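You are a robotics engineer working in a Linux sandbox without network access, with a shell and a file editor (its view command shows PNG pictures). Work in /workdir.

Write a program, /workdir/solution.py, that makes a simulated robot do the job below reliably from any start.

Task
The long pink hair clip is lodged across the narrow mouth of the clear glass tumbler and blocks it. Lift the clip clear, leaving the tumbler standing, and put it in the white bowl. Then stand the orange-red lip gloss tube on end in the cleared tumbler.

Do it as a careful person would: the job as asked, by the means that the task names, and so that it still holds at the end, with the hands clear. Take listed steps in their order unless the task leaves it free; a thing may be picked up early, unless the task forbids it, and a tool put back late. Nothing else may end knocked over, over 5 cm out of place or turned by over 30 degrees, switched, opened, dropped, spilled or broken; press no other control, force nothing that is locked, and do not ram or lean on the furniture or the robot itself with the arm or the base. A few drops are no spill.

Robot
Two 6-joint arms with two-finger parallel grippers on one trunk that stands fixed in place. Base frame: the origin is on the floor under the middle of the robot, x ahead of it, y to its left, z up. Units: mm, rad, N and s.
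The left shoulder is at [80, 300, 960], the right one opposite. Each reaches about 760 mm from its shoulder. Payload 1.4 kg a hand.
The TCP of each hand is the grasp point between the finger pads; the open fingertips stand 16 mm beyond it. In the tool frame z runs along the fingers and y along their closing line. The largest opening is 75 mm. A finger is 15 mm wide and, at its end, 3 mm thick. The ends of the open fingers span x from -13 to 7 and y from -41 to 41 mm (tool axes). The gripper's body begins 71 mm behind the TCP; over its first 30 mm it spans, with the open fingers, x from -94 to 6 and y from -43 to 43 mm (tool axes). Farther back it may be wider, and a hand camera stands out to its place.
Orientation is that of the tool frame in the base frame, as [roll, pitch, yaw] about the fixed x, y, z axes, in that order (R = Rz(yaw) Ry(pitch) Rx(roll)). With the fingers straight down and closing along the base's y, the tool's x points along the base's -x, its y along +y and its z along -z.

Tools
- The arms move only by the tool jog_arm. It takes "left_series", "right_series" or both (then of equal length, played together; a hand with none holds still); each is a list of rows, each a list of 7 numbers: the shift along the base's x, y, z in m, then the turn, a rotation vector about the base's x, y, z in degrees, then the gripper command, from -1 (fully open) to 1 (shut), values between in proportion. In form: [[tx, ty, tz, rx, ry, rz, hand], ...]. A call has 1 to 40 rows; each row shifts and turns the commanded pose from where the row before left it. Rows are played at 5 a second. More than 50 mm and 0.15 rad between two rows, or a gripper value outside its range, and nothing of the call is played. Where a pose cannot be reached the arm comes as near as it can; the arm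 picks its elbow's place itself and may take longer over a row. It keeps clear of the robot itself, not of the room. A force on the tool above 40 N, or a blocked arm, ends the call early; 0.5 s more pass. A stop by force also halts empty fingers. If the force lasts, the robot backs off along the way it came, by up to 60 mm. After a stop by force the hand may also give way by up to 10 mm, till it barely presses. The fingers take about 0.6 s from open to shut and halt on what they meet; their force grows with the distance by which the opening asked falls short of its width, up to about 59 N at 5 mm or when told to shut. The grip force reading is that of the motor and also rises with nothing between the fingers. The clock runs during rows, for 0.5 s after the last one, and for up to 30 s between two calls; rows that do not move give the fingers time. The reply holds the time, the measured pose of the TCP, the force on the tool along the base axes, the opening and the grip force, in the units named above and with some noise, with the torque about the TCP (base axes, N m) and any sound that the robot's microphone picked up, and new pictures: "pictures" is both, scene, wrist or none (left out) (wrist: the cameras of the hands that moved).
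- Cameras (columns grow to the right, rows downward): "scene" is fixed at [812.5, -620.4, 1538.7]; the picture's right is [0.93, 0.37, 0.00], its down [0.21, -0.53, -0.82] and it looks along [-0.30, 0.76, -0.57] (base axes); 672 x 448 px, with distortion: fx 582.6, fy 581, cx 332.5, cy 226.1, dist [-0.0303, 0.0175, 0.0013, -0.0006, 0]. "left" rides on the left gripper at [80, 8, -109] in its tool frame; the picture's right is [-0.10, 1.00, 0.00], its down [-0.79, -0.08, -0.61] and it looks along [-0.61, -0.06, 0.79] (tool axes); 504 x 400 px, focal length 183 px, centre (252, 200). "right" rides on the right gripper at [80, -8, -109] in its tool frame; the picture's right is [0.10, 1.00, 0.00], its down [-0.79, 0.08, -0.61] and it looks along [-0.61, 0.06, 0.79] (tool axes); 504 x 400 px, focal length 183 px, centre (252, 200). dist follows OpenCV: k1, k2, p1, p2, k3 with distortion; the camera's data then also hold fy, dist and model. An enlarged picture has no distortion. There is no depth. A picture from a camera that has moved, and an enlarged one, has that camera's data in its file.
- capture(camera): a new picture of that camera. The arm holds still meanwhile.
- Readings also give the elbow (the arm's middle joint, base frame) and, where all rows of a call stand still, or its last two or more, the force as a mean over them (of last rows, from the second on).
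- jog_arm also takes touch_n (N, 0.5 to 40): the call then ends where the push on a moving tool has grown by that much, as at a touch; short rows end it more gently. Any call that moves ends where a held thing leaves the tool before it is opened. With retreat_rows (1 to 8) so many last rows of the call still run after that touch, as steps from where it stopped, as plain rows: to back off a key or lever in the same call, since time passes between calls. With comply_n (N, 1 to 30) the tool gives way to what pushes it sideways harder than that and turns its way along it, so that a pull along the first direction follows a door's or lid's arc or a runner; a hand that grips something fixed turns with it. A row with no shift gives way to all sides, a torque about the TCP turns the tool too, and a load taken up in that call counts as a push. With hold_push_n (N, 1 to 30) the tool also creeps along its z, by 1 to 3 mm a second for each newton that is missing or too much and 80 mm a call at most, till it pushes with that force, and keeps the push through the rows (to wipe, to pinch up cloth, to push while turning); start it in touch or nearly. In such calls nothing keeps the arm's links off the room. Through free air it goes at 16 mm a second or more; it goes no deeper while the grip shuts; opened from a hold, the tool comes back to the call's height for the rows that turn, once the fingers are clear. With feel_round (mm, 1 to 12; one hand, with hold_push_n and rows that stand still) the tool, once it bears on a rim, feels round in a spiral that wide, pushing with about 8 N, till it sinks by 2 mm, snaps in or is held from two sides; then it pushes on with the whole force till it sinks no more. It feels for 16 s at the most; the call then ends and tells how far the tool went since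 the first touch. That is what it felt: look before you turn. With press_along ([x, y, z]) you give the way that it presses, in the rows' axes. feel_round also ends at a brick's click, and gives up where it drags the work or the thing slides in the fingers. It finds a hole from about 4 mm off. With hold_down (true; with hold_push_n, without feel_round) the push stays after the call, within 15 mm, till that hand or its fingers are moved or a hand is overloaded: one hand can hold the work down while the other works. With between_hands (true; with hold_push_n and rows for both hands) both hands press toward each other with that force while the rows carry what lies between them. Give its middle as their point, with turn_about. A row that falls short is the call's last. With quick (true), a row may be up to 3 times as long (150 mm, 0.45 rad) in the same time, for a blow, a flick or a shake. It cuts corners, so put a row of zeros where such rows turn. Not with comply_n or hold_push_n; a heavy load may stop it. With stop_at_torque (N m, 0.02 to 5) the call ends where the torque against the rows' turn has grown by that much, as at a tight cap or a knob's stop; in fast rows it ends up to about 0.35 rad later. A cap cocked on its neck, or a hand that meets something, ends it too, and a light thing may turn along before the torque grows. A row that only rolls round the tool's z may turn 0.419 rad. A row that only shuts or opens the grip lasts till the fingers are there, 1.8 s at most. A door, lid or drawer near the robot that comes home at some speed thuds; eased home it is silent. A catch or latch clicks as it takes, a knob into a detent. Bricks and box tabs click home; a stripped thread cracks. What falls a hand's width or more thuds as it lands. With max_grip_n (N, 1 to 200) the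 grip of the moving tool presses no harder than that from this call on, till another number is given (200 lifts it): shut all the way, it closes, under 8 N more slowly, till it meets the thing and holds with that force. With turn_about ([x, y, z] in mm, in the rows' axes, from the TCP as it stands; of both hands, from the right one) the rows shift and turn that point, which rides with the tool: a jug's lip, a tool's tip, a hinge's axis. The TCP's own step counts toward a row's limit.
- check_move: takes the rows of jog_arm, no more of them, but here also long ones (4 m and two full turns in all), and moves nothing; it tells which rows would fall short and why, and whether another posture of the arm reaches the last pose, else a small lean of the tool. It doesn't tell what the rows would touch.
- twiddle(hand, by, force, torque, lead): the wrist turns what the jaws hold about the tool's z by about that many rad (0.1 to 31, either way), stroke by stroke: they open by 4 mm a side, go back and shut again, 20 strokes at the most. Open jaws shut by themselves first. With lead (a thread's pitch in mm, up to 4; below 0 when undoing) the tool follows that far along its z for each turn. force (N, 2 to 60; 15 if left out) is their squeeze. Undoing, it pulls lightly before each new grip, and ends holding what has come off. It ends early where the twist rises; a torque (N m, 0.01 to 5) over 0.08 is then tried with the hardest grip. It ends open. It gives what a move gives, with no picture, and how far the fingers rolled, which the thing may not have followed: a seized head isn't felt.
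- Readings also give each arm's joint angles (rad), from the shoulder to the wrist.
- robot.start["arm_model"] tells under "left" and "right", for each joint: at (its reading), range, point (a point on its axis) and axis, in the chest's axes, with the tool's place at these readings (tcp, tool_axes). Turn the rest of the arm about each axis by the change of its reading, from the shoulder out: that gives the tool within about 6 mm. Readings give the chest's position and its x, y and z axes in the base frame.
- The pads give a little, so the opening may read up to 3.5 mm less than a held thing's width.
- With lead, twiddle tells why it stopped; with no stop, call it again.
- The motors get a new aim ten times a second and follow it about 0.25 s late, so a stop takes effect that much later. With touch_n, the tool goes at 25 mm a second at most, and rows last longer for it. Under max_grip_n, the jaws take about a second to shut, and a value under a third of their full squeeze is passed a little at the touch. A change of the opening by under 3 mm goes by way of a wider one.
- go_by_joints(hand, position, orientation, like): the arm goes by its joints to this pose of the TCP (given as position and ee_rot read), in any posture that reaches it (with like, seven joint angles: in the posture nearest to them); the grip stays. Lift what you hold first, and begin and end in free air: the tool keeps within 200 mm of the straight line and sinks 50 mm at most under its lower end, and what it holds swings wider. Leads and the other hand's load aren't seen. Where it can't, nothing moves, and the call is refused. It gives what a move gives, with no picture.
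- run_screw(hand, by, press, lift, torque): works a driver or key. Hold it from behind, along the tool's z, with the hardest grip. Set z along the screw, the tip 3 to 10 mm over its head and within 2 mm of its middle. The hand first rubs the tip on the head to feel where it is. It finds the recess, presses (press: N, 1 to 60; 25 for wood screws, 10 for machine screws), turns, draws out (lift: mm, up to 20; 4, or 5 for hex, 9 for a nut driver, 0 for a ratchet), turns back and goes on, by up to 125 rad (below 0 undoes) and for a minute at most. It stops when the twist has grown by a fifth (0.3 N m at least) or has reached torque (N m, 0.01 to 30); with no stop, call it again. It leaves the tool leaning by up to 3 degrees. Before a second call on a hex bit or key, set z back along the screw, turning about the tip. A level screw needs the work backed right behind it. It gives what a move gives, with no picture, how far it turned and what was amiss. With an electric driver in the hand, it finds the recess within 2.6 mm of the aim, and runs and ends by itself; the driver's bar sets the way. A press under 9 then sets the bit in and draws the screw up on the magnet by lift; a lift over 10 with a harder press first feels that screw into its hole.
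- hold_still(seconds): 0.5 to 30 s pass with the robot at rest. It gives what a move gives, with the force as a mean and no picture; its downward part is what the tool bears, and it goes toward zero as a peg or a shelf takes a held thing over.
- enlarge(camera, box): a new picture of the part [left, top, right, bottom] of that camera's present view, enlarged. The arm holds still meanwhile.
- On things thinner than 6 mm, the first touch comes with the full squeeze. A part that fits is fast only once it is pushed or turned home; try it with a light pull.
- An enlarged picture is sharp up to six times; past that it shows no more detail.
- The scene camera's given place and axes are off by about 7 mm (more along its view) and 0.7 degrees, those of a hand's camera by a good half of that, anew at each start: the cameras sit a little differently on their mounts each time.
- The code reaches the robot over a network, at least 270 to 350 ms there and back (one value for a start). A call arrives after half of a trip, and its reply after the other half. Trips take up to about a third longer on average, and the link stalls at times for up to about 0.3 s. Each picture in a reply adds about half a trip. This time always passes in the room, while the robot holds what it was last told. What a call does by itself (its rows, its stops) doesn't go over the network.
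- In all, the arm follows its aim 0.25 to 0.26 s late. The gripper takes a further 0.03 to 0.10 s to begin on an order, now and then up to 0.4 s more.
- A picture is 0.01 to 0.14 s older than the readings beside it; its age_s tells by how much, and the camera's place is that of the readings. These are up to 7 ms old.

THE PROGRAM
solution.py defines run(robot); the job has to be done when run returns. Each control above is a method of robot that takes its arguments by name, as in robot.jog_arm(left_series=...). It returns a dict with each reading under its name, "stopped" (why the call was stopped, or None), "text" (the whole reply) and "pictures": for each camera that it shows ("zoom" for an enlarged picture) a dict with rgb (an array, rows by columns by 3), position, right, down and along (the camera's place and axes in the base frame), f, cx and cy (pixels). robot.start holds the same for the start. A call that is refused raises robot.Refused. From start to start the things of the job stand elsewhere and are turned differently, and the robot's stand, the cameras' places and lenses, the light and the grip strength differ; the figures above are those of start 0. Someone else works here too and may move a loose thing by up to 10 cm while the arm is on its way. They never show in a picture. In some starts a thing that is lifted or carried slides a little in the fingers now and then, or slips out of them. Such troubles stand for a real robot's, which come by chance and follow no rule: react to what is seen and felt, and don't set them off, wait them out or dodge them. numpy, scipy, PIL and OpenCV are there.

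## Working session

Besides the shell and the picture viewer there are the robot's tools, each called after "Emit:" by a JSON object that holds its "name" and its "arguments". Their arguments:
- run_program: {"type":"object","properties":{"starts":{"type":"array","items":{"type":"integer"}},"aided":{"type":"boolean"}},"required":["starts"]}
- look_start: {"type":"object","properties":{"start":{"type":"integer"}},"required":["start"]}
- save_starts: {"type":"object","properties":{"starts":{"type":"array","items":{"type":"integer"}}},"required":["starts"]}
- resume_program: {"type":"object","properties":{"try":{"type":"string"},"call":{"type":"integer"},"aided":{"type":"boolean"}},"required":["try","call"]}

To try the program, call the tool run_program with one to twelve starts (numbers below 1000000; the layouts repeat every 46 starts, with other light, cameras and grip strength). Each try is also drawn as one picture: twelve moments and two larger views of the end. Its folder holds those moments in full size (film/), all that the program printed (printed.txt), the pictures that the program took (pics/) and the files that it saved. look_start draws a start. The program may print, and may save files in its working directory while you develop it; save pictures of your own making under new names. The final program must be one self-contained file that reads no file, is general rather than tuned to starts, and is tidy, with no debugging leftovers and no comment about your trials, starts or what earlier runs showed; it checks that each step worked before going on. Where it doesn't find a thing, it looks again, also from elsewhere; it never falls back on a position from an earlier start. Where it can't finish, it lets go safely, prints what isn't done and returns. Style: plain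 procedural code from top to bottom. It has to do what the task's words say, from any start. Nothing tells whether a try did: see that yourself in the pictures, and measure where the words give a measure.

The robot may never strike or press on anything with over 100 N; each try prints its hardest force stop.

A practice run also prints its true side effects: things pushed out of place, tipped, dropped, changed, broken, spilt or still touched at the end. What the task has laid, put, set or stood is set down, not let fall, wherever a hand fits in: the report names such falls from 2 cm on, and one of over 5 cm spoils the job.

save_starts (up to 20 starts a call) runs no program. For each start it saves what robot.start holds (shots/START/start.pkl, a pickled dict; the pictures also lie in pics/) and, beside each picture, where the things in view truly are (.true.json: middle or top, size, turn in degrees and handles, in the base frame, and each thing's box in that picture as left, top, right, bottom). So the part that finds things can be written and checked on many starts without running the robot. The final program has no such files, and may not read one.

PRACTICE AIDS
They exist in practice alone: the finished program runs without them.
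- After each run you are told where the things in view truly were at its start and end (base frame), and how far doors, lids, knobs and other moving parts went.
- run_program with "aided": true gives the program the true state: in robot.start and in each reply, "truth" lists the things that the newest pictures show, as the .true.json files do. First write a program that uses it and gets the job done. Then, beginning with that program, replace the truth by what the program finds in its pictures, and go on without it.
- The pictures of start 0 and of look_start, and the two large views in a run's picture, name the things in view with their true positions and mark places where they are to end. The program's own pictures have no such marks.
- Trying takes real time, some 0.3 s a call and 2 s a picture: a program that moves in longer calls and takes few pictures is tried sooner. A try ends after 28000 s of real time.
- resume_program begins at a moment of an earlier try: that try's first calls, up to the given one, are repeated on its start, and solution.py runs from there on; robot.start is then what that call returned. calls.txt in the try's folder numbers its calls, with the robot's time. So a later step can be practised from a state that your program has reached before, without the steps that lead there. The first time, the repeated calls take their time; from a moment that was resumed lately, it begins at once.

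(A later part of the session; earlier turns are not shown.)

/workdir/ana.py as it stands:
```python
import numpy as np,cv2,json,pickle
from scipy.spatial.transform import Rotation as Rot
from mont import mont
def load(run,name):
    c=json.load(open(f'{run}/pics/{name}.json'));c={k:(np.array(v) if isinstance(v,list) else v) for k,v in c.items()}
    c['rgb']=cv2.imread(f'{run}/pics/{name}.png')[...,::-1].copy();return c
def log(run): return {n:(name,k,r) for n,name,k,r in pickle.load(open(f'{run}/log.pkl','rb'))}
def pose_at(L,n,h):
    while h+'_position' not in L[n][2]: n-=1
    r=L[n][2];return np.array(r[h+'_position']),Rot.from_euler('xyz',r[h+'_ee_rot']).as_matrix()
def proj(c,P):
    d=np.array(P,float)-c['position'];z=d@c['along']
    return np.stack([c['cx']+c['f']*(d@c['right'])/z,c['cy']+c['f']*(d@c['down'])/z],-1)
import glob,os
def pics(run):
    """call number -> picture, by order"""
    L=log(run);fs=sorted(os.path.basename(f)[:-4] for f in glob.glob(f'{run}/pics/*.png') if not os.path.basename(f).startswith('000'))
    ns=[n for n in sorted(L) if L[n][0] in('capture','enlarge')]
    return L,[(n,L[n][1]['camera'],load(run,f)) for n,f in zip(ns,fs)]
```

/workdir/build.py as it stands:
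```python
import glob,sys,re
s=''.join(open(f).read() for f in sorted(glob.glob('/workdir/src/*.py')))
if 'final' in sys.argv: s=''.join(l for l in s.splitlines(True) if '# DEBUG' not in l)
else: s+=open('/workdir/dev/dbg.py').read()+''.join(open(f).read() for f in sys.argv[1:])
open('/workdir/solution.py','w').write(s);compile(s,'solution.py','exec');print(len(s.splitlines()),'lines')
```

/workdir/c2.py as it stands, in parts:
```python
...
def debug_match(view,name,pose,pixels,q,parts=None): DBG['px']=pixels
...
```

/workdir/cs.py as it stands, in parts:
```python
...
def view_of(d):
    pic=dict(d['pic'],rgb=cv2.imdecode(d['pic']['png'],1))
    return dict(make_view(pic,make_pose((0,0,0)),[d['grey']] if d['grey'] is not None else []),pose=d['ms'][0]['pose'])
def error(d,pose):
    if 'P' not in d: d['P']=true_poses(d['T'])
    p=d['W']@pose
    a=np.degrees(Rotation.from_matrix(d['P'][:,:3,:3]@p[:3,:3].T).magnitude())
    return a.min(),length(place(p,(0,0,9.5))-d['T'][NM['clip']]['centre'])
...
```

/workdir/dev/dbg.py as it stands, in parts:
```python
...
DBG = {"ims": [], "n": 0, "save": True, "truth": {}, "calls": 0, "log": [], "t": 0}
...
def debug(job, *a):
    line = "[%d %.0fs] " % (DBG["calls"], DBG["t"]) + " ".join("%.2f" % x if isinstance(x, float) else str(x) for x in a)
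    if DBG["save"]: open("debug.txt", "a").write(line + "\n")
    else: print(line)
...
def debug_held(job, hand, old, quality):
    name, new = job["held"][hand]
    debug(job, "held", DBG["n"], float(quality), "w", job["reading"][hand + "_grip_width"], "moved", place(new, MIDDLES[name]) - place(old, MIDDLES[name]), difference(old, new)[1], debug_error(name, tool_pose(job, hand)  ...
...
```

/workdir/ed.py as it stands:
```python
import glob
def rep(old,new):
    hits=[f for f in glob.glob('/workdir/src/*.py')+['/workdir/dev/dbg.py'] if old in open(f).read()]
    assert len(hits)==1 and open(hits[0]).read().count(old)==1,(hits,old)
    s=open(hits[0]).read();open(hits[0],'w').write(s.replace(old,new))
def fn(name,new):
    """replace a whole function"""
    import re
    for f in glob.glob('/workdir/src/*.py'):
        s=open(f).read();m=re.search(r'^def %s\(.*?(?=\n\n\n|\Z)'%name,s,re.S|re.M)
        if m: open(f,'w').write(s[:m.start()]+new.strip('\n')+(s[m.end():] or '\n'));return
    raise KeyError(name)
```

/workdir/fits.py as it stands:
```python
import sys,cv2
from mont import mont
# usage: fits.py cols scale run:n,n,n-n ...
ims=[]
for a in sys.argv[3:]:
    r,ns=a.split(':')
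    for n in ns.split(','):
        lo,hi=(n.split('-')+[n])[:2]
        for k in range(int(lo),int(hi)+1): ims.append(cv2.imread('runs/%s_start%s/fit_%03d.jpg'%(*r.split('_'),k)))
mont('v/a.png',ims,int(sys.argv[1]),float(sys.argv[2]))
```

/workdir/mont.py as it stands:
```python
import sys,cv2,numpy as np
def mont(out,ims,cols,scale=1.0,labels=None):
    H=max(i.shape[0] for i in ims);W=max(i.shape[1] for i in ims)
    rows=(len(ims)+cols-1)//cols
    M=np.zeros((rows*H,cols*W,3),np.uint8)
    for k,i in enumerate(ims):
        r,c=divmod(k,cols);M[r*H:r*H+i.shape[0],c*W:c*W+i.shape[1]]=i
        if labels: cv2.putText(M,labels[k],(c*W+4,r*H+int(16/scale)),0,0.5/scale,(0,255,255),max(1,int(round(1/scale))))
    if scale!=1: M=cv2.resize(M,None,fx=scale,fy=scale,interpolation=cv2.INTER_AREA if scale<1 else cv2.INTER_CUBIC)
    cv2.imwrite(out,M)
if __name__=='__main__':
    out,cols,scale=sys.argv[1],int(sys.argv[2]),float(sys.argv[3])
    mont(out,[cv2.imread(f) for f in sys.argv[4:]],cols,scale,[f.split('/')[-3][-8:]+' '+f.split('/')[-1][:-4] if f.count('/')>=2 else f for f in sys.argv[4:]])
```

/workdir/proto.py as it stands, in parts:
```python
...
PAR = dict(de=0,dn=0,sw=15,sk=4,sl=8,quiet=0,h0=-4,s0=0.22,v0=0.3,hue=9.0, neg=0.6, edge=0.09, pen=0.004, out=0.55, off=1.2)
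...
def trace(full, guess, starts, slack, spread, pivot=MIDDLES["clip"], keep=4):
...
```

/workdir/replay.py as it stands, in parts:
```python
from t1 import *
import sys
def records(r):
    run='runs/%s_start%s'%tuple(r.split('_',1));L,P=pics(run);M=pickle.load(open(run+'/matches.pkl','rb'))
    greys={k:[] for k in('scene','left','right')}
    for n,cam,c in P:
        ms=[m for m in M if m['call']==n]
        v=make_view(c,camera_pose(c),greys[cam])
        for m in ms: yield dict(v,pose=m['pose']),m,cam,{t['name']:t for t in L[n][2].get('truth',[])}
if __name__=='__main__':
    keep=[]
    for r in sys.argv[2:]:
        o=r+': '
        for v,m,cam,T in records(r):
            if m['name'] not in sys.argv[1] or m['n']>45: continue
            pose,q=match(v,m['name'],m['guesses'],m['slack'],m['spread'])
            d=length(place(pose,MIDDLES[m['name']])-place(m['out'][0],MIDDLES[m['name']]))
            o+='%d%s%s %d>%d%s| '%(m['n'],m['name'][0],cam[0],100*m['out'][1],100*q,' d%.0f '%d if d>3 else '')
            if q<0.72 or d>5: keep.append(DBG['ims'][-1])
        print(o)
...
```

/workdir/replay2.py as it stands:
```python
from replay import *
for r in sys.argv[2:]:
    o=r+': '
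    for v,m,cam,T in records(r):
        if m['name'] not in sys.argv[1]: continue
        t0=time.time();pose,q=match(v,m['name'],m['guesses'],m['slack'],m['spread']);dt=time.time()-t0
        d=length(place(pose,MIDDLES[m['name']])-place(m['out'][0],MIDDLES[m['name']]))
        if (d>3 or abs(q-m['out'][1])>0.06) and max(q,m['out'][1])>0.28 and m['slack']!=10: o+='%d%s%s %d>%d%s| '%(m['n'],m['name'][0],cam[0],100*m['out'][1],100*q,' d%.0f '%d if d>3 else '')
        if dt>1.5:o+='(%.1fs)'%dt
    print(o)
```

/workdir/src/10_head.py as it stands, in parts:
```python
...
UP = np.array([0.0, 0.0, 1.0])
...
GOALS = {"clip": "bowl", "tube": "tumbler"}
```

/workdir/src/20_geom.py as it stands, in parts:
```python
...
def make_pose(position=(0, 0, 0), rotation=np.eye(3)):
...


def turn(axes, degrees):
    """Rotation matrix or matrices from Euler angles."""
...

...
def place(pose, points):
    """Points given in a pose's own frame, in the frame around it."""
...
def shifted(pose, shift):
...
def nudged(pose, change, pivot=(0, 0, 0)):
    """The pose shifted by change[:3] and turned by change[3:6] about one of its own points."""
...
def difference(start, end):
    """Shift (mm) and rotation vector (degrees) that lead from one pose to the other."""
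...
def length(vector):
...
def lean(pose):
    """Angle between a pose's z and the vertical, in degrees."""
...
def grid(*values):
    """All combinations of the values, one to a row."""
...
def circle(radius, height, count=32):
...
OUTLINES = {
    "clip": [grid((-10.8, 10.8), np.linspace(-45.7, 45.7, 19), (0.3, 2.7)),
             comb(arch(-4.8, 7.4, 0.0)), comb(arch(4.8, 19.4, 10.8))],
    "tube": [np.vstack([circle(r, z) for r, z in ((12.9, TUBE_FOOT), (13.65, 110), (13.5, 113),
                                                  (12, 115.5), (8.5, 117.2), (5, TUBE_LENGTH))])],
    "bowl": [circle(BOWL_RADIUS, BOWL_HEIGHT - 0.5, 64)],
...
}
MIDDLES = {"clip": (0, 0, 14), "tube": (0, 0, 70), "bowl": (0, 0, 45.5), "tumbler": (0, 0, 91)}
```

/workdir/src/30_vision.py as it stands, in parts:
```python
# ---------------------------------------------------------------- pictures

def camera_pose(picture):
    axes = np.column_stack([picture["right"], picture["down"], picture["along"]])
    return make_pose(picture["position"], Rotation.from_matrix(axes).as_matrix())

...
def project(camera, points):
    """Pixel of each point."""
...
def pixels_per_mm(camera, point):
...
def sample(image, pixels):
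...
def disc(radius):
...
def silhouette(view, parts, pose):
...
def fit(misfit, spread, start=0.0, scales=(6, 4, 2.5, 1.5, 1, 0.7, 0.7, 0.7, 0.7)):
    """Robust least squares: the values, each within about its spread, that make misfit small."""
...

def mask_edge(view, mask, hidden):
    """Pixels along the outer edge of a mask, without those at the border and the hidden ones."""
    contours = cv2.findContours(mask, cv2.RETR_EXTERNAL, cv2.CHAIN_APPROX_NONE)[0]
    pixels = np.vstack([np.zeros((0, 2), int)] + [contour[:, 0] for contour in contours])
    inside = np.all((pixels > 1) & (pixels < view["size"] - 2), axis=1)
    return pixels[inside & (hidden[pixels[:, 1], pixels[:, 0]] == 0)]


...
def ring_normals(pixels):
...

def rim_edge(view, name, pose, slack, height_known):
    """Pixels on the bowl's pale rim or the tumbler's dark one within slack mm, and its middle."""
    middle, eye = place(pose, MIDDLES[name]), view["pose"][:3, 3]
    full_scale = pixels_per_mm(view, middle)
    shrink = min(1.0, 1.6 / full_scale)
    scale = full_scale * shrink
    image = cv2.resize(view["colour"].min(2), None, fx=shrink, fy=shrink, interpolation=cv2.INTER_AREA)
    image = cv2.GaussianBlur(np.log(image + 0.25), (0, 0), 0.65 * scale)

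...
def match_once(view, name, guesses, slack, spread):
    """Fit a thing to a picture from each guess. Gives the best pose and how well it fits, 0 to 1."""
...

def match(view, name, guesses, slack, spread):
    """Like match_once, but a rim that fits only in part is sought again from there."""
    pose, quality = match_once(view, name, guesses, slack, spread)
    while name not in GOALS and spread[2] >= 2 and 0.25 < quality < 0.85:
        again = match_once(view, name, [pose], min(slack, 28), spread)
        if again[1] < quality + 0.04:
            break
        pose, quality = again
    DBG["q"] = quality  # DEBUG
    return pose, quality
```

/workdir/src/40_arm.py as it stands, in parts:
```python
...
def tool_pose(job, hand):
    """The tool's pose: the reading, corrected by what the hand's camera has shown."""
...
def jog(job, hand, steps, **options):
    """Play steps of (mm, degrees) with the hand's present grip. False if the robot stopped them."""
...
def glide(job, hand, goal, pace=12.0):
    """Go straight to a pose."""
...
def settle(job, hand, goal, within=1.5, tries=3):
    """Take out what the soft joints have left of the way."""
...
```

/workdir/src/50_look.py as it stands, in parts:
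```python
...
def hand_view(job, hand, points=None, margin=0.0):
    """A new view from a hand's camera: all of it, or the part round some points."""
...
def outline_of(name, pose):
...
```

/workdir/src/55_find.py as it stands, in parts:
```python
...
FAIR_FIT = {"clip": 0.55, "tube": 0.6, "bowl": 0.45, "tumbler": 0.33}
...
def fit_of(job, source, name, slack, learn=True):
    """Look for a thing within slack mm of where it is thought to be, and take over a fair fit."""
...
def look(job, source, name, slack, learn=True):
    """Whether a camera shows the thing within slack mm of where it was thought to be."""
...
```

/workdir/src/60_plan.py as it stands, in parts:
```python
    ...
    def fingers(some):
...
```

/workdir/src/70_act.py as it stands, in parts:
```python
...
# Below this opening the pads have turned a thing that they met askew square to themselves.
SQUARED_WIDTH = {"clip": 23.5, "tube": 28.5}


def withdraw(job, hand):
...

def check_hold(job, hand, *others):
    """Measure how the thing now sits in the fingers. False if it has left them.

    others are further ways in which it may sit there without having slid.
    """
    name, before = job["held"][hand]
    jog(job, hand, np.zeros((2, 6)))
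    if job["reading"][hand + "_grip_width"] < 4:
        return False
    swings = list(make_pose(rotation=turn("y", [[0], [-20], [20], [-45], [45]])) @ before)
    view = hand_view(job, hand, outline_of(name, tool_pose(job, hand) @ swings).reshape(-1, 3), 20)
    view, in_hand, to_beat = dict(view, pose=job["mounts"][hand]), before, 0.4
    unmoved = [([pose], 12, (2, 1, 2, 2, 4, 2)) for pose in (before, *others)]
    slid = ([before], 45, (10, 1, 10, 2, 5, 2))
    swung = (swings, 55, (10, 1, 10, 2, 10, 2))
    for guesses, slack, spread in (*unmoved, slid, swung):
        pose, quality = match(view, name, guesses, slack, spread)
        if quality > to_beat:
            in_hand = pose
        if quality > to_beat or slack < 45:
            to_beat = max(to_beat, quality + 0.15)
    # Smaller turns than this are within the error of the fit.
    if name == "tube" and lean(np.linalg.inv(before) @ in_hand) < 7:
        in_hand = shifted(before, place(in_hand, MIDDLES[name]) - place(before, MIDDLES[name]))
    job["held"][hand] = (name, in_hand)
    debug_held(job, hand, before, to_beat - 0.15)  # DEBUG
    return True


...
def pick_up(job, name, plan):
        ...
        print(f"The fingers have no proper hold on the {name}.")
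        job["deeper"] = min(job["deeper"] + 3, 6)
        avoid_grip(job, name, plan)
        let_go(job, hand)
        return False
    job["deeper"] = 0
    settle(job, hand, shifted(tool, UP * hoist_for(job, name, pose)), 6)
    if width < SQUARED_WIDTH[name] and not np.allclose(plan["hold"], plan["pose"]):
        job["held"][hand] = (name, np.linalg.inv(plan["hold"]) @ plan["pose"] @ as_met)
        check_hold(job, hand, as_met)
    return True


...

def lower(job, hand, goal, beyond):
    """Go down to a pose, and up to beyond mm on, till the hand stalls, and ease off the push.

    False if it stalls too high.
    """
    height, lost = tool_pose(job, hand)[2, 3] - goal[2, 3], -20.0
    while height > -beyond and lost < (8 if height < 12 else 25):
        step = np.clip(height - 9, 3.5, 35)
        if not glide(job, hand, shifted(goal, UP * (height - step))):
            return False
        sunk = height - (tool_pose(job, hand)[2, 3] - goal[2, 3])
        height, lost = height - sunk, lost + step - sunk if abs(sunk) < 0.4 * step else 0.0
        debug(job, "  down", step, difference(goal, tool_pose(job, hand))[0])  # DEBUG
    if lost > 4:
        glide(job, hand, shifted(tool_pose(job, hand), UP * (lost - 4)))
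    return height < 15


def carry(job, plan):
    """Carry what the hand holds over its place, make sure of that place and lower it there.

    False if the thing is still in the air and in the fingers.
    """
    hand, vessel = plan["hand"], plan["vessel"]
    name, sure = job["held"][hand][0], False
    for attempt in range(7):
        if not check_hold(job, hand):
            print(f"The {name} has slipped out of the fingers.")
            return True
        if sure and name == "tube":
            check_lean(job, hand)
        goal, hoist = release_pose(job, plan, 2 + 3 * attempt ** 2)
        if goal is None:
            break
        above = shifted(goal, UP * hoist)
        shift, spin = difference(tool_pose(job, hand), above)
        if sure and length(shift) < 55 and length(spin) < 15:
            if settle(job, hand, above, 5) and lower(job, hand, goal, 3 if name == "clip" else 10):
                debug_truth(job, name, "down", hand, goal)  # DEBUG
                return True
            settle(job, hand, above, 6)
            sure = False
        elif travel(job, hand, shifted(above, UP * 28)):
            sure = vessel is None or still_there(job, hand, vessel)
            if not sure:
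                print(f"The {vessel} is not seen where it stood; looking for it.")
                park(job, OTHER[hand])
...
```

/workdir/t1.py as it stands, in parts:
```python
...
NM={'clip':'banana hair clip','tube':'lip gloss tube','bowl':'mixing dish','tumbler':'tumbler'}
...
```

View /workdir/v/a.png

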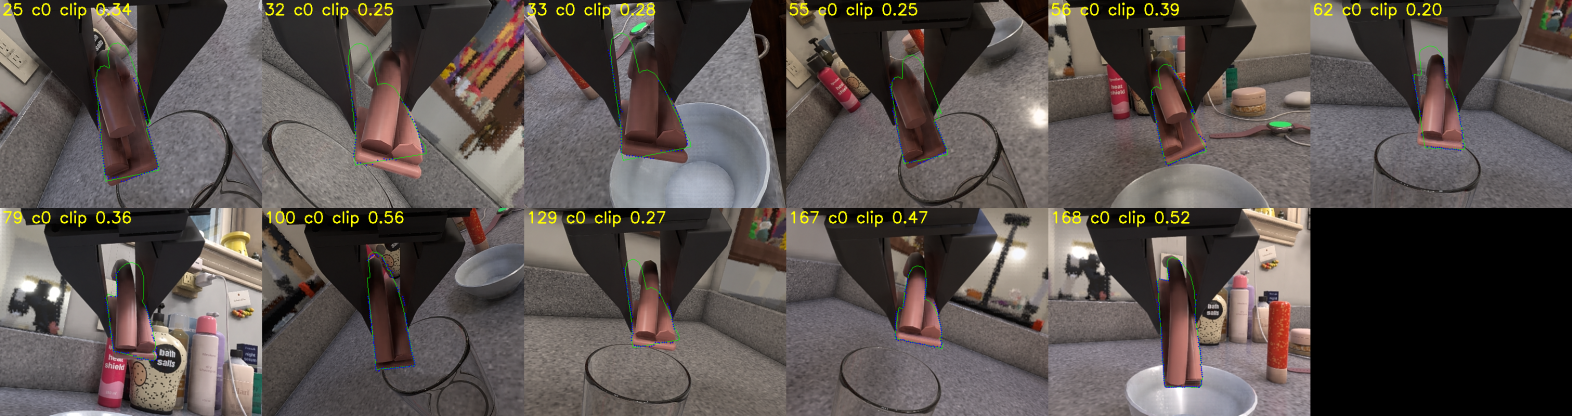

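```bash
cd /workdir && cat > c4.py <<'EOF'
from cs import *
exec(open('proto.py').read())
for a in sys.argv[1:]: k,x=a.split('=');PAR[k]=float(x)
R=[];F=[];C=[];prev=None;rng=np.random.default_rng(0)
def go(v,g,m):
    ray=place(g,MIDDLES['clip'])-v['pose'][:3,3];n=int(min(m['slack'],20)/length(ray)/0.04+0.5)
    return trace(v,g,[np.r_[f*ray,0,0,a] for f,a in grid(np.arange(-n,n+1)*0.04,(-4,0,4))],m['slack'],m['spread'])
for i,d in enumerate(D):
    m=d['ms'][0]
    if d['held'] or round(m['slack']) not in (8,20) or d['run']=='008_1' and d['n']>20: continue
    e0=error(d,m['guesses'][0])
    if e0[0]>20 or e0[1]>40: continue
    v=view_of(d);g=m['guesses'][0];p,q,s=go(v,g,m);tc=d['T'][NM['clip']]['centre'];mid=lambda p:place(p,(0,0,9.5))
    R.append((*error(d,m['out'][0]),m['out'][1],*error(d,p),q))
    if q<0.25: print(d['run'],d['n'],np.round(R[-1],2))
    if m['slack']==8 and prev and prev[0]==i-1:
        C.append((length(mid(m['out'][0])-mid(g)),length(mid(p)-mid(g)-prev[1])))
    prev=(i,mid(p)-mid(m['out'][0]))
    if i%2==0:
        a=rng.uniform(0,6.3);F.append([go(v,nudged(g,np.array(c,float),MIDDLES['clip']),m)[1] for c in((0,0,0,0,0,30),(0,0,0,0,0,180),(55*np.cos(a),55*np.sin(a),0,0,0,0))])
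    DBG['ims']=[]
print(sys.argv[1:],len(R));print(np.percentile(R,(3,10,50,90,97),axis=0).T,'\ncons',np.percentile(C,(50,75,90,97),axis=0).T.tolist().__repr__()[:0],np.percentile(C,(50,75,90,97),axis=0).T,'\nfalse',np.percentile(F,(50,90,97),axis=0).T)
EOF
python3 c4.py de=0.6 dn=0.5 pen=0.008 > /tmp/o1 & python3 c4.py de=0.6 dn=0.5 pen=0.008 out=0.35 neg=0.45 > /tmp/o2; wait; cat /tmp/o1 /tmp/o2
```

```text
009_1 13 [1.49 6.22 0.54 1.85 6.31 0.18]
011_27 10 [ 1.16 11.15  0.25  6.78 18.27 -0.11]
011_27 16 [6.01 3.62 0.57 1.38 2.85 0.14]
014_21 25 [ 1.7  10.58  0.47  0.91 22.43 -0.16]
016_10 10 [0.79 5.8  0.41 1.86 3.96 0.17]
['de=0.6', 'dn=0.5', 'pen=0.008'] 176
[[ 0.67  0.91  1.95  4.26  5.97]
 [ 2.29  3.    6.29 13.9  18.01]
 [ 0.51  0.71  0.89  0.97  0.97]
 [ 0.71  1.01  1.93  3.6   5.69]
 [ 2.87  3.44  6.82 13.13 17.8 ]
 [ 0.33  0.48  0.63  0.74  0.81]] 
cons  [[2.82 4.07 5.83 7.46]
 [3.02 4.35 5.92 7.19]] 
false [[-0.15  0.08  0.3 ]
 [ 0.31  0.55  0.6 ]
 [-0.36  0.07  0.28]]
009_1 13 [1.49 6.22 0.54 2.27 6.47 0.23]
011_27 10 [ 1.16 11.15  0.25  6.77 17.92 -0.  ]
011_27 16 [6.01 3.62 0.57 1.24 3.08 0.21]
014_21 25 [ 1.7  10.58  0.47  1.64 21.48 -0.06]
016_10 10 [0.79 5.8  0.41 2.92 2.6  0.19]
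['de=0.6', 'dn=0.5', 'pen=0.008', 'out=0.35', 'neg=0.45'] 176
[[ 0.67  0.91  1.95  4.26  5.97]
 [ 2.29  3.    6.29 13.9  18.01]
 [ 0.51  0.71  0.89  0.97  0.97]
 [ 0.6   1.05  1.89  3.82  5.61]
 [ 2.87  3.37  6.97 13.09 17.45]
 [ 0.36  0.49  0.64  0.75  0.81]] 
cons  [[2.82 4.07 5.83 7.46]
 [3.13 4.75 6.56 8.37]] 
false [[-0.06  0.12  0.33]
 [ 0.33  0.56  0.61]
 [-0.25  0.14  0.32]]
```

```bash
cd /workdir && cat > c5.py <<'EOF'
from cs import *
exec(open('proto.py').read());PAR.update(de=0.6,dn=0.5,pen=0.008)
for d in D:
    if (d['run'],d['n']) in (('011_27',10),('014_21',25),('016_10',10),('011_27',16)):
        m=d['ms'][0];v=view_of(d);g=m['guesses'][0];debug_match(v,'clip',g,[],0);ray=place(g,MIDDLES['clip'])-v['pose'][:3,3]
        p,q,s=trace(v,g,[np.r_[f*ray,0,0,a] for f,a in grid(np.arange(-3,4)*0.04,(-4,0,4))],15,(8,8,8,4,4,4));print(q,difference(g,p),error(d,g))
mont('v/a.png',DBG['ims'],4,0.6)
EOF
python3 c5.py
```

```text
0.5823662956209439 (array([ 18.06, -13.47,  -1.59]), array([-0.36,  0.78, -2.47])) (np.float64(4.182470445506155), np.float64(21.20413482663437))
0.14016639233804357 (array([ 4.42,  2.39, -1.91]), array([-0.56, -0.07, -0.15])) (np.float64(1.2173657698184153), np.float64(5.199820548972556))
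0.7501880298363983 (array([  5.21, -22.81,  -2.26]), array([ 0.69,  0.35, -1.45])) (np.float64(2.1163098425292866), np.float64(24.124356529920846))
0.12654140722888932 (array([-1.4 , -4.86,  1.68]), array([-1.28, -1.62,  2.04])) (np.float64(0.37495031305496646), np.float64(3.281117955256114))
```

View /workdir/v/a.png

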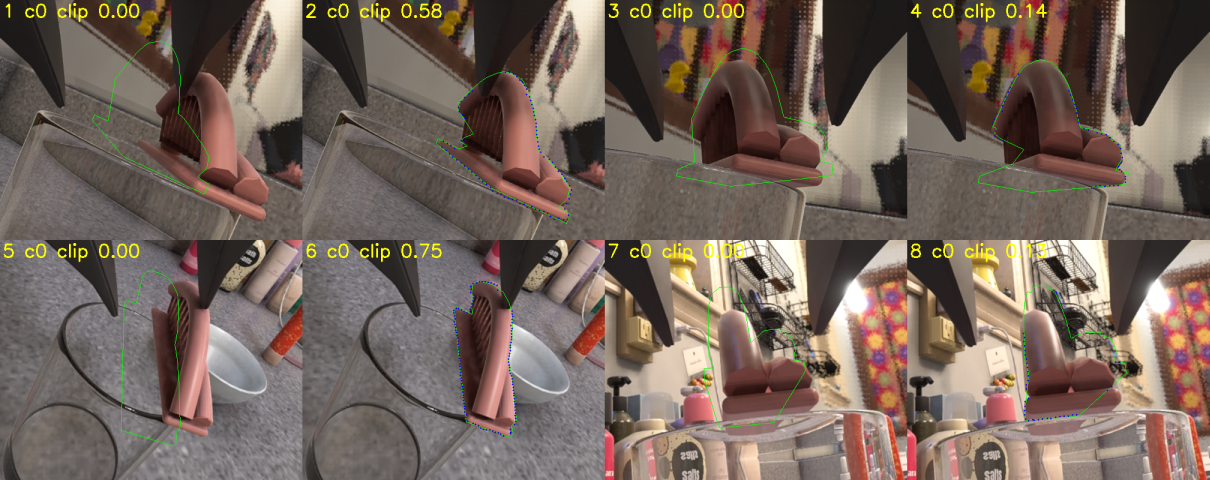

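```bash
cd /workdir && python3 steps.py 016_0 183 194; python3 steps.py 016_13 135 143;  python3 fits.py 3 0.9 016_0:84,85 016_13:67; grep -h -A1 -E "\] down .*lean [0-5]\.. " runs/01[2-6]*/debug.txt | grep "foot 8[345]" | grep down | sed -E 's/.*foot (8..).*off goal \[([^]]*)\].*/\1/' | sort | uniq -c | tr '\n' ';'
```

```text
183 left 8 cmd [  9.6   4.2 -46.5] [-0.2  1.8  0.4] moved None pos [ 718.   281.  1014.2] F [-3.8 -0.5 -0.4] w 25.9  
184 left 3 cmd [ -0.3   2.3 -35. ] [-0.1 -0.1  0.2] moved [  2.    3.4 -44.3] pos [720.  284.4 969.9] F [ 7.  -0.9  0.7] w 26.1  
185 left 3 cmd [ -2.3  -1.1 -35. ] [-0.  -0.9 -0.2] moved [ -3.8   0.9 -43.2] pos [716.2 285.3 926.7] F [ 8.9  0.1 -0.1] w 26.1  
186 left 1 cmd [ 1.6 -2.1 -3.5] [ 0.1 -0.6 -0.1] moved [ 1.4 -1.4 -0.9] pos [717.6 283.9 925.8] F [ 1.7 -0.6 -0.4] w 26.1  
187 left 1 cmd [ 0.3 -0.7 -3.5] [0.1 0.2 0. ] moved [ 0.8 -0.7 -0.2] pos [718.4 283.2 925.6] F [4.8 0.5 0. ] w 26.1  
188 left 1 cmd [-0.5  0.  -3.5] [0.1 0.6 0. ] moved [-1.2  1.7 -0.8] pos [717.2 284.9 924.8] F [ 1.   0.2 -1.5] w 26.1  
189 left 1 cmd [-0.   0.   4.6] [ 0. -0.  0.] moved [-0.1 -0.5  1. ] pos [717.1 284.4 925.8] F [-4.3 -0.1 -2.5] w 26.1  
190 enlarge scene
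191 left 1 cmd [0. 0. 0.] [0. 0. 0.] moved [-1.   0.  -1.3] pos [716.1 284.4 924.5] F [ 2.4  0.5 -0.4] w 45.8  
192 left 2 cmd [0. 0. 0.] [0. 0. 0.] moved [0. 0. 0.] pos [716.1 284.4 924.5] F [2.5 0.3 0.5] w 45.8  
193 enlarge scene
194 left 1 cmd [-0.  0.  8.] [0. 0. 0.] moved [ 3.4 -1.1 10. ] pos [719.5 283.3 934.5] F [-7.   0.4 -1.9] w 45.8  
135 left 1 cmd [ 0.9  1.  -3.5] [ 0.4 -0.4 -0.1] moved None pos [715.  203.7 939.1] F [10.9 -1.6  0.9] w 25.0  
136 left 1 cmd [ 0.1  0.7 -3.5] [0.1 0.2 0.1] moved [-0.7  0.3 -3.9] pos [714.3 204.  935.2] F [-2.8 -0.7 -1. ] w 25.0  
137 left 1 cmd [ 0.8  0.4 -3.5] [ 0.1  0.1 -0. ] moved [1.7 1.2 1.5] pos [716.  205.2 936.7] F [ 6.1 -1.2  0. ] w 25.0  
138 left 1 cmd [-1.  -0.8 -3.5] [0.1 0.7 0.1] moved [-1.   0.3 -1.3] pos [715.  205.5 935.4] F [-0.7 -0.1 -1.2] w 25.0  
139 left 1 cmd [ 0.1 -1.1 -3.5] [ 0.1  0.4 -0. ] moved [-1.1 -1.   0.4] pos [713.9 204.5 935.8] F [ 2.3 -0.4  0.1] w 25.0  
140 left 1 cmd [ 1.2 -0.1 -3.5] [ 0.  -0.1  0. ] moved [ 0.1  0.3 -0.4] pos [714.  204.8 935.4] F [-7.5  1.  -0.4] w 25.0  
141 left 1 cmd [0.  0.  5.3] [-0.  0. -0.] moved [ 1.1 -0.1  3.3] pos [715.1 204.7 938.7] F [-6.4  0.3 -1.8] w 25.0  
142 enlarge scene
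143 left 1 cmd [0. 0. 0.] [0. 0. 0.] moved [ 0.1 -0.2  0.1] pos [715.2 204.5 938.8] F [-5.4  0.2 -0.7] w 44.8  
     33 832;      1 838;      1 844;
```

View /workdir/v/a.png

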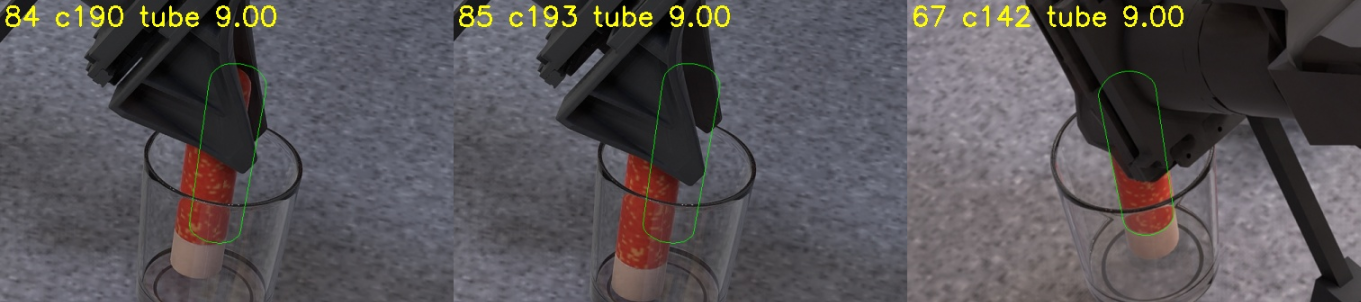

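```bash
cd /workdir && cp -r src src_016 && cat > /tmp/e.py <<'EOF'
from ed import *
rep('''MIDDLES = {"clip"''','''CLIP_BODY = OUTLINES["clip"][:1] + [part[first:first + 20] for part in OUTLINES["clip"][1:]
                                    for first in range(0, 120, 10)]
MIDDLES = {"clip"''')
rep('''# ---------------------------------------------------------------- pictures
''','''# ---------------------------------------------------------------- pictures

WAYS = circle(1, 0, 24)[:, :2]

''')
fn('rim_edge','''
def shrunk(view, point, most):
    """The view at no more than so many pixels per mm at the point."""
    factor = min(1.0, most / pixels_per_mm(view, point))
    small = {key: cv2.resize(view[key], None, fx=factor, fy=factor, interpolation=cv2.INTER_AREA)
             for key in ("colour", "covered")}
    return dict(small, pose=view["pose"], dist=view["dist"], focal=view["focal"] * factor,
                centre=(view["centre"] + 0.5) * factor - 0.5, size=np.array(small["covered"].shape[::-1]))


def vote(maps, pixels, normals, reach):
    """For each shift of an outline by up to reach pixels, the sum of what the maps hold along it.

    There is one map for each of the ways in which an edge may face.
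    """
    votes = np.zeros((2 * reach + 1, 2 * reach + 1), np.float32)
    for (u, v), way in zip(np.round(pixels).astype(int) - reach, (normals @ WAYS.T).argmax(1)):
        part = maps[way][max(v, 0):max(v + len(votes), 0), max(u, 0):max(u + len(votes), 0)]
        votes[max(-v, 0):, max(-u, 0):][:part.shape[0], :part.shape[1]] += part
    return cv2.GaussianBlur(votes, (3, 3), 0)


def rim_maps(view, name, scale):
    """How much each pixel looks like the edge of the pale bowl, or like the tumbler's dark rim."""
    image = cv2.GaussianBlur(np.log(view["colour"].min(2) + 0.25), (0, 0), 0.65 * scale)

    def derivative(dx, dy):
        return cv2.Sobel(image, cv2.CV_32F, dx, dy) * scale ** (dx + dy) / (8, 4)[dx + dy - 1]

    if name == "bowl":
        gx, gy = derivative(1, 0), derivative(0, 1)
        maps = [(-x * gx - y * gy - 0.5 * abs(y * gx - x * gy)) / 0.09 for x, y in WAYS]
    else:
        xx, xy, yy = derivative(2, 0), derivative(1, 1), derivative(0, 2)
        across = [x * x * xx + 2 * x * y * xy + y * y * yy for x, y in WAYS]
        maps = [(bend - abs(xx + yy - bend)) / 0.16 for bend in across]
    free = cv2.dilate(view["covered"], disc(scale)) == 0
    return [(np.clip(answer, 0, None) * free).astype(np.float32) for answer in maps]


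def rim_edge(whole, name, pose, slack, height_known):
    """Pixels on a vessel's rim, sought within slack mm of the pose, and the pixel of its middle."""
    middle, eye = place(pose, MIDDLES[name]), whole["pose"][:3, 3]
    view = shrunk(whole, middle, 1.6)
    scale, factor = pixels_per_mm(view, middle), view["focal"] / whole["focal"]
    maps, reach = rim_maps(view, name, scale), int(slack * scale)
    lenient = [cv2.dilate(np.minimum(answer, 1), disc(1)) for answer in maps]
    sideways = np.cross(middle - eye, UP) / length(np.cross(middle - eye, UP))
    best = (-1, None)
    depths = 2 if height_known else int(np.clip(60 * slack / length(middle - eye), 4, 12))
    for farther, tipped in grid(np.arange(-depths, depths + 1) * 0.025,
                                (-2, 0, 2) if height_known else np.arange(-8, 9, 2)):
        trial = nudged(pose, np.r_[farther * (middle - eye), tipped * sideways], MIDDLES[name])
        ring = project(view, place(trial, OUTLINES[name][0]))
        _, score, _, offset = cv2.minMaxLoc(vote(lenient, ring, ring_normals(ring), reach))
        if score > best[0]:
            best = (score, ring + offset - reach)

    ring, found = best[1], []
    steps = np.linspace(-2, 2, 21) * scale
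    for pixel, normal in zip(ring, ring_normals(ring)):
        line = pixel + steps[:, None] * normal
        band = line[:, None] + np.linspace(-1, 1, 5)[:, None] * scale * normal[::-1] * (1, -1)
        answer = sample(maps[(WAYS @ normal).argmax()], band).mean(1)
        if answer.max() > 0.45 and np.all((pixel > 2) & (pixel < view["size"] - 3)):
            found.append(line[answer.argmax()])
    return (np.reshape(found, (-1, 2)) + 0.5) / factor - 0.5, (ring.mean(0) + 0.5) / factor - 0.5


def clip_maps(view, scale):
    """How much each pixel looks like an edge of the clip; negative where it plainly is none."""
    colour = cv2.GaussianBlur(view["colour"], (0, 0), 0.3 * scale)
    hue, saturation, value = cv2.split(cv2.cvtColor(colour, cv2.COLOR_RGB2HSV))
    pink = (np.interp((hue + 180) % 360 - 180, (-12, -4, 15, 21), (0, 1, 1, 0))
            * np.interp(saturation, (0.11, 0.22, 0.55, 0.68), (0, 1, 1, 0))
            * np.interp(value, (0.12, 0.3), (0, 1))).astype(np.float32)
    pink_or_shaded = np.maximum(pink, np.interp(value, (0.4, 0.7), (0.55, 0)), dtype=np.float32)
    image = cv2.GaussianBlur(np.log(view["colour"] + 0.25), (0, 0), 0.4 * scale)
    gx, gy = (cv2.Sobel(image, cv2.CV_32F, *order) * scale / 8 for order in ((1, 0), (0, 1)))
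    pixels, maps = np.dstack(np.meshgrid(*map(np.arange, view["size"]))), []
    for x, y in WAYS.tolist():
        sharp = np.clip((length(x * gx + y * gy) - 1.5 * length(y * gx - x * gy)) / 0.27, 0, 1)
        out = 1.2 * scale * np.array([x, y])
        inner, outer = sample(pink_or_shaded, pixels - out), sample(pink, pixels + out)
        maps.append(inner * sharp * (1 - 0.55 * outer) - 0.6 * (1 - inner))
    return np.array(maps, np.float32)


def clip_outline(view, pose):
    """Every third pixel round the clip's plate and the backs of its combs, and the way outward."""
    mask = silhouette(view, CLIP_BODY, pose)
    pixels = mask_edge(view, mask, 0 * mask, cv2.RETR_LIST)[::3]
    soft, (u, v) = cv2.GaussianBlur(mask.astype(np.float32), (0, 0), 1.3), pixels.T
    normals = np.column_stack([soft[v, u - 1] - soft[v, u + 1], soft[v - 1, u] - soft[v + 1, u]])
    return pixels, normals / (length(normals)[:, None] + 1e-9)


def trace_clip(whole, guesses, turns, slack, spread, pivot=MIDDLES["clip"]):
    """Fit the clip by its edges, which holds up in front of things of its own colour.

    Each guess is tried with each of the turns about the pivot. Gives the pose and how well it fits.
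    """
    middle, spread = place(guesses[0], MIDDLES["clip"]), np.array(spread)
    view, ray = shrunk(whole, middle, 2.2), middle - whole["pose"][:3, 3]
    scale = pixels_per_mm(view, middle)
    maps, reach, steps = clip_maps(view, scale), int(slack * scale), np.linspace(-2, 2, 17)
    lenient = [cv2.dilate(answer, disc(1)) for answer in maps]
    offsets = grid(*[np.arange(-reach, reach + 1)] * 2)[:, ::-1] @ view["pose"][:3, :2].T

    def far_fetched(change):
        return 0.67 * scale * length(change / spread) ** 2

    def seek(guess, change):
        pose = nudged(guess, change, pivot)
        sideways = offsets / pixels_per_mm(view, place(pose, MIDDLES["clip"]))
        changes = change + np.pad(sideways, ((0, 0), (0, 3)))
        scores = vote(lenient, *clip_outline(view, pose), reach).ravel() - far_fetched(changes)
        return scores.max(), guess, changes[scores.argmax()]

    def across(pose):
        pixels, normals = clip_outline(view, pose)
        lines = pixels[:, None] + scale * steps[:, None] * normals[:, None]
        lines[..., 1] += (normals @ WAYS.T).argmax(1)[:, None] * view["size"][1]
        answers = sample(np.vstack(maps), lines) if len(lines) else lines[..., 0]
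        return pixels, normals, answers - 0.06 * steps ** 2

    def refine(guess, change):
        for _ in range(3):
            pose = nudged(guess, change, pivot)
            pixels, normals, answers = across(pose)
            found = answers.max(1) > 0.2
            if found.sum() < 12:
                break
            points, normals, weights = np.vstack(OUTLINES["clip"]), normals[found], np.exp(12 * answers[found])
            points = points[KDTree(project(view, place(pose, points))).query(pixels[found])[1]]

            def outward(trial):
                return (project(view, place(nudged(guess, trial, pivot), points)) * normals).sum(1) / scale

            aim = outward(change) + weights @ steps / weights.sum(1)
            change = fit(lambda trial: outward(trial) - aim, spread, change, scales=(1, 0.7))
        pose = nudged(guess, change, pivot)
        support = across(pose)[2][:, abs(steps) < 0.8].max(1)
        return support.sum() - far_fetched(change), pose, 0.25 + support.sum() / max(len(support), 40)

    depths = round(min(slack, 20) / length(ray) / 0.045)
    trials = [seek(guess, np.r_[0.045 * farther * ray, spin])
              for guess in guesses for spin in turns for farther in range(-depths, depths + 1)]
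    results = [refine(*trial[1:]) for trial in sorted(trials, key=lambda trial: -trial[0])[:5]]
    _, pose, quality = max(results, key=lambda result: result[0])
    debug_match(whole, "clip", pose, [], quality, CLIP_BODY)  # DEBUG
    return pose, float(quality)
''')
rep('''def mask_edge(view, mask, hidden):
    """Pixels along the outer edge of a mask, without those at the border and the hidden ones."""
    contours = cv2.findContours(mask, cv2.RETR_EXTERNAL, cv2.CHAIN_APPROX_NONE)[0]''','''def mask_edge(view, mask, hidden, which=cv2.RETR_EXTERNAL):
    """Pixels along the edge of a mask, without those at the border and the hidden ones."""
    contours = cv2.findContours(mask, which, cv2.CHAIN_APPROX_NONE)[0]''')
fn('match','''
def match(view, name, guesses, slack, spread):
    """Like match_once, but the clip is then traced, and a rim that fits only in part is sought again."""
    pose, quality = match_once(view, name, guesses, slack, spread)
    if name == "clip" and len(guesses) == 1:
        pose, traced = trace_clip(view, guesses + [pose] * (quality > 0.7), grid([0], [0], (-4, 0, 4)),
                                  slack, spread)
        quality = max(traced, (traced + quality) / 2)
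    while name not in GOALS and spread[2] >= 2 and 0.25 < quality < 0.85:
        again = match_once(view, name, [pose], min(slack, 28), spread)
        if again[1] < quality + 0.04:
            break
        pose, quality = again
    DBG["q"] = quality  # DEBUG
    return pose, quality
''')
fn('check_hold','''
def tube_in_hand(view, before, others):
    """The held tube's pose in the tool frame: unmoved unless it fits clearly better slid or swung."""
    in_hand, to_beat = before, 0.4
    unmoved = [([pose], 12, (2, 1, 2, 2, 4, 2)) for pose in (before, *others)]
    slid = ([before], 45, (10, 1, 10, 2, 5, 2))
    swung = (list(SWINGS @ before), 55, (10, 1, 10, 2, 10, 2))
    for guesses, slack, spread in (*unmoved, slid, swung):
        pose, quality = match(view, "tube", guesses, slack, spread)
        if quality > to_beat:
            in_hand = pose
        if quality > to_beat or slack < 45:
            to_beat = max(to_beat, quality + 0.15)
    DBG["q"] = to_beat - 0.15  # DEBUG
    # Smaller turns than this are within the error of the fit.
    if lean(np.linalg.inv(before) @ in_hand) < 7:
        return shifted(before, place(in_hand, MIDDLES["tube"]) - place(before, MIDDLES["tube"]))
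    return in_hand


def clip_in_hand(view, before, others):
    """The held clip's pose in the tool frame; it may have slid, or swung about the pads."""
    in_hand, quality = trace_clip(view, [before, *others], grid([0], np.arange(-60, 61, 7.5), [0]), 25,
                                  (8, 1.5, 8, 7, 15, 7), np.linalg.inv(before)[:3, 3])
    return in_hand if quality >= FAIR_FIT["clip"] else before


def check_hold(job, hand, others=()):
    """Measure how the thing now sits in the fingers. False if it has left them.

    others are further ways in which it may sit there without having slid.
    """
    name, before = job["held"][hand]
    jog(job, hand, np.zeros((2, 6)))
    if job["reading"][hand + "_grip_width"] < 4:
        return False
    around = outline_of(name, tool_pose(job, hand) @ SWINGS @ before).reshape(-1, 3)
    view = dict(hand_view(job, hand, around, 20) or hand_view(job, hand), pose=job["mounts"][hand])
    measure = clip_in_hand if name == "clip" else tube_in_hand
    job["held"][hand] = (name, measure(view, before, others))
    debug_held(job, hand, before, float(DBG["q"]))  # DEBUG
    return True
''')
rep('''SQUARED_WIDTH = {"clip": 23.5, "tube": 28.5}
''','''SQUARED_WIDTH = {"clip": 23.5, "tube": 28.5}
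SWINGS = make_pose(rotation=turn("y", [[0], [-20], [20], [-45], [45]]))
''')
rep('''        job["held"][hand] = (name, np.linalg.inv(plan["hold"]) @ plan["pose"] @ as_met)
        check_hold(job, hand, as_met)
''','''        squared = np.linalg.inv(plan["hold"]) @ plan["pose"] @ as_met
        roll = squared[:3, 1] * (difference(squared, as_met)[1] @ squared[:3, 1])
        rolled = [nudged(squared, np.r_[0, 0, 0, share * roll]) for share in (0.5, 1)]
        job["held"][hand] = (name, squared)
        check_hold(job, hand, [as_met] + rolled * (name == "clip"))
''')
fn('lower','''
def lower(job, hand, goal, beyond):
    """Go down to a pose, and up to beyond mm on, till the hand stalls, and ease off the push.

    False if it stalls too high. lost is how far the command has run ahead, the joints' play aside.
    """
    height, lost, overshoot = tool_pose(job, hand)[2, 3] - goal[2, 3], -20.0, 0.0
    while height > -beyond and lost < np.interp(height, (4, 12), (8, 25)):
        step = np.clip(height - 9, 3.5, 35)
        if not glide(job, hand, shifted(goal, UP * (height - step)), 7.0):
            return False
        sunk = height - (tool_pose(job, hand)[2, 3] - goal[2, 3])
        overshoot = np.clip(overshoot + sunk - step, 0, 12)
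        height, lost = height - sunk, lost + step - sunk if abs(sunk) < 0.4 * step else -overshoot
        debug(job, "  down", step, difference(goal, tool_pose(job, hand))[0])  # DEBUG
    if lost > 4:
        glide(job, hand, shifted(tool_pose(job, hand), UP * (lost - 4)))
    return height < 15


def centred_on(job, hand, vessel, goal):
    """The goal, moved along with the vessel as a last look from right above it shows it."""
    if vessel is None:
        return goal
    before = job["things"][vessel]
    look(job, hand, vessel, 18, learn=False)
    return shifted(goal, (job["things"][vessel] - before)[:3, 3] * (1, 1, 0))
''')
rep('''            if settle(job, hand, above, 5) and lower(job, hand, goal, 3 if name == "clip" else 10):
''','''            if settle(job, hand, above, 5) and lower(job, hand, centred_on(job, hand, vessel, goal),
                                                     3 if name == "clip" else 10):
''')
EOF
python3 /tmp/e.py && python3 build.py && python3 replay2.py bowl,tumbler,clip 016_0 016_16 016_10 016_39 015_26 014_14 013_11 | cut -c1-700
```

```text
1879 lines
016_0: 7cl 86>82 d6 | 9cl 85>85 d5 | 10cl 68>75| 12cl 17>70 d4 | 13cl 27>54 d4 | 14cl 23>73 d6 | 17cl 40>37 d10 | 20cl 42>36 d5 | 24cl 52>43 d27 | 26cl 32>29 d6 | 32cl 76>78 d9 | 33cl 92>86 d3 | 34cl 88>86 d5 | 36cl 35>63| 37cl 37>65| 38cl 37>69 d23 | 39cl 45>56 d5 | 40cl 36>65| 41cl 38>69 d23 | 45cl 41>30 d5 | 46cl 34>29 d9 | 49cl 51>82| 50cl 50>81| 51cl 51>51 d14 | 
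016_16: 9cl 61>67 d12 | 10cl 55>65 d10 | 17cl 44>45 d5 | 19cl 44>44 d5 | 23cl 53>54 d3 | 26cl 79>81 d4 | 27cl 84>85 d4 | 29cl 81>82 d4 | 32cl 85>86 d4 | 
016_10: 7cl 83>83 d6 | 9cl 71>80 d8 | 10cl 40>38 d9 | 12cl 59>67| 13cl 63>78| 16cl 34>58| 17cl 34>62 d6 | 18cl 27>43 d3 | 
016_39: 11cl 87>107 d5 | 13cl 48>81 d5 | 14cl 50>82 d4 | 15cl 48>83 d9 | 17cl 51>86 d4 | 18cl 52>87 d6 | 19cl 57>58 d13 | 23cl 49>69| 24cl 51>85 d5 | 28cl 45>51 d5 | 29cl 52>63 d16 | 33cl 58>47| 34cl 56>46| 35cl 57>56 d20 | 
015_26: 9cl 86>81 d4 | 11cl 88>80 d4 | 12cl 82>96 d3 | 14cl 69>79 d3 | 16cl 72>77 d4 | 26cl 58>85| 27cl 54>58 d31 | 31cl 67>66 d6 | 33cl 86>87 d6 | 35cl 93>101 d7 | 36cl 88>94 d7 | 37cl 82>82 d11 | 41cl 30>16 d17 | 44cl 29>18 d11 | 45cl 40>40 d4 | 48cl 33>18 d6 | 49cl 34>33 d4 | 63tl 42>65 d17 | 68tl 40>56 d9 | 73tl 51>69 d6 | 78tl 50>69 d3 | 83tl 46>56 d4 | 88tl 64>60 d15 | 
014_14: 10cl 74>102| 12cl 66>85| 13cl 62>82| 14cl 57>88 d7 | 21cl 44>43 d6 | 23cl 60>60 d7 | 26cl 74>74 d4 | 28cl 88>79 d4 | 30cl 80>73 d4 | 32cl 81>73| 33cl 88>85 d9 | 34cl 91>90 d5 | 37cl 28>30 d9 | 38cl 36>38 d5 | 
013_11: 9cl 89>92 d3 | 10cl 84>90 d4 | 12cl 27>34 d3 | 14cl 65>59 d14 | 20cl 33>32 d10 | 21cl 39>39 d7 | 22cl 53>56 d3 | 25cl 39>41 d3 | 26cl 51>43 d15 | 27cl 47>44 d12 | 29cl 54>55 d5 | 30cl 74>75 d5 | 31cl 70>64 d5 | 33cl 72>65 d4 | 34cl 77>84 d9 | 35cl 51>72 d9 | 39cl 53>37 d14 | 42cl 36>35 d25 | 50cl 60>63 d4 | 51cl 66>67 d4 | 53cl 65>63 d9 | 54cl 77>66 d6 | 55cl 76>70 d4 | 62cl 49>49 d4 | 66cl 50>50 d3 | 70cl 70>71 d3 | 72cl 71>70 d3 | 74cl 74>73 d5 | 75cl 72>69 d6 | 76cl 74>70 d6 | 79cl 39>25 d18 | 84cl 31>27 d5 | 91cl 33>33 d3 | 95cs 43>50| 96cs 45>57| 103cs 46>56| 108cl 77>86 d3 | 109cl 70>87 d3 | 112cl 17>28 d19 | 119cl 66>63 d7 | 120cl 76>84 d8 | 121cl 74>89 d3 | 122cl 51>62 d8 | 1
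```

```bash
cd /workdir && cat > /tmp/e.py <<'EOF'
from ed import *
fn('centred_on','''
def centred_on(job, hand, vessel, goal):
    """The goal, moved along with the vessel if a last look from right above shows that well."""
    before = job["things"].get(vessel)
    if vessel is None or fit_of(job, hand, vessel, 18, learn=False) < 0.45:
        return goal
    return shifted(goal, (job["things"][vessel] - before)[:3, 3] * (1, 1, 0))
''')
EOF
python3 /tmp/e.py && python3 build.py
```

```text
1878 lines
```

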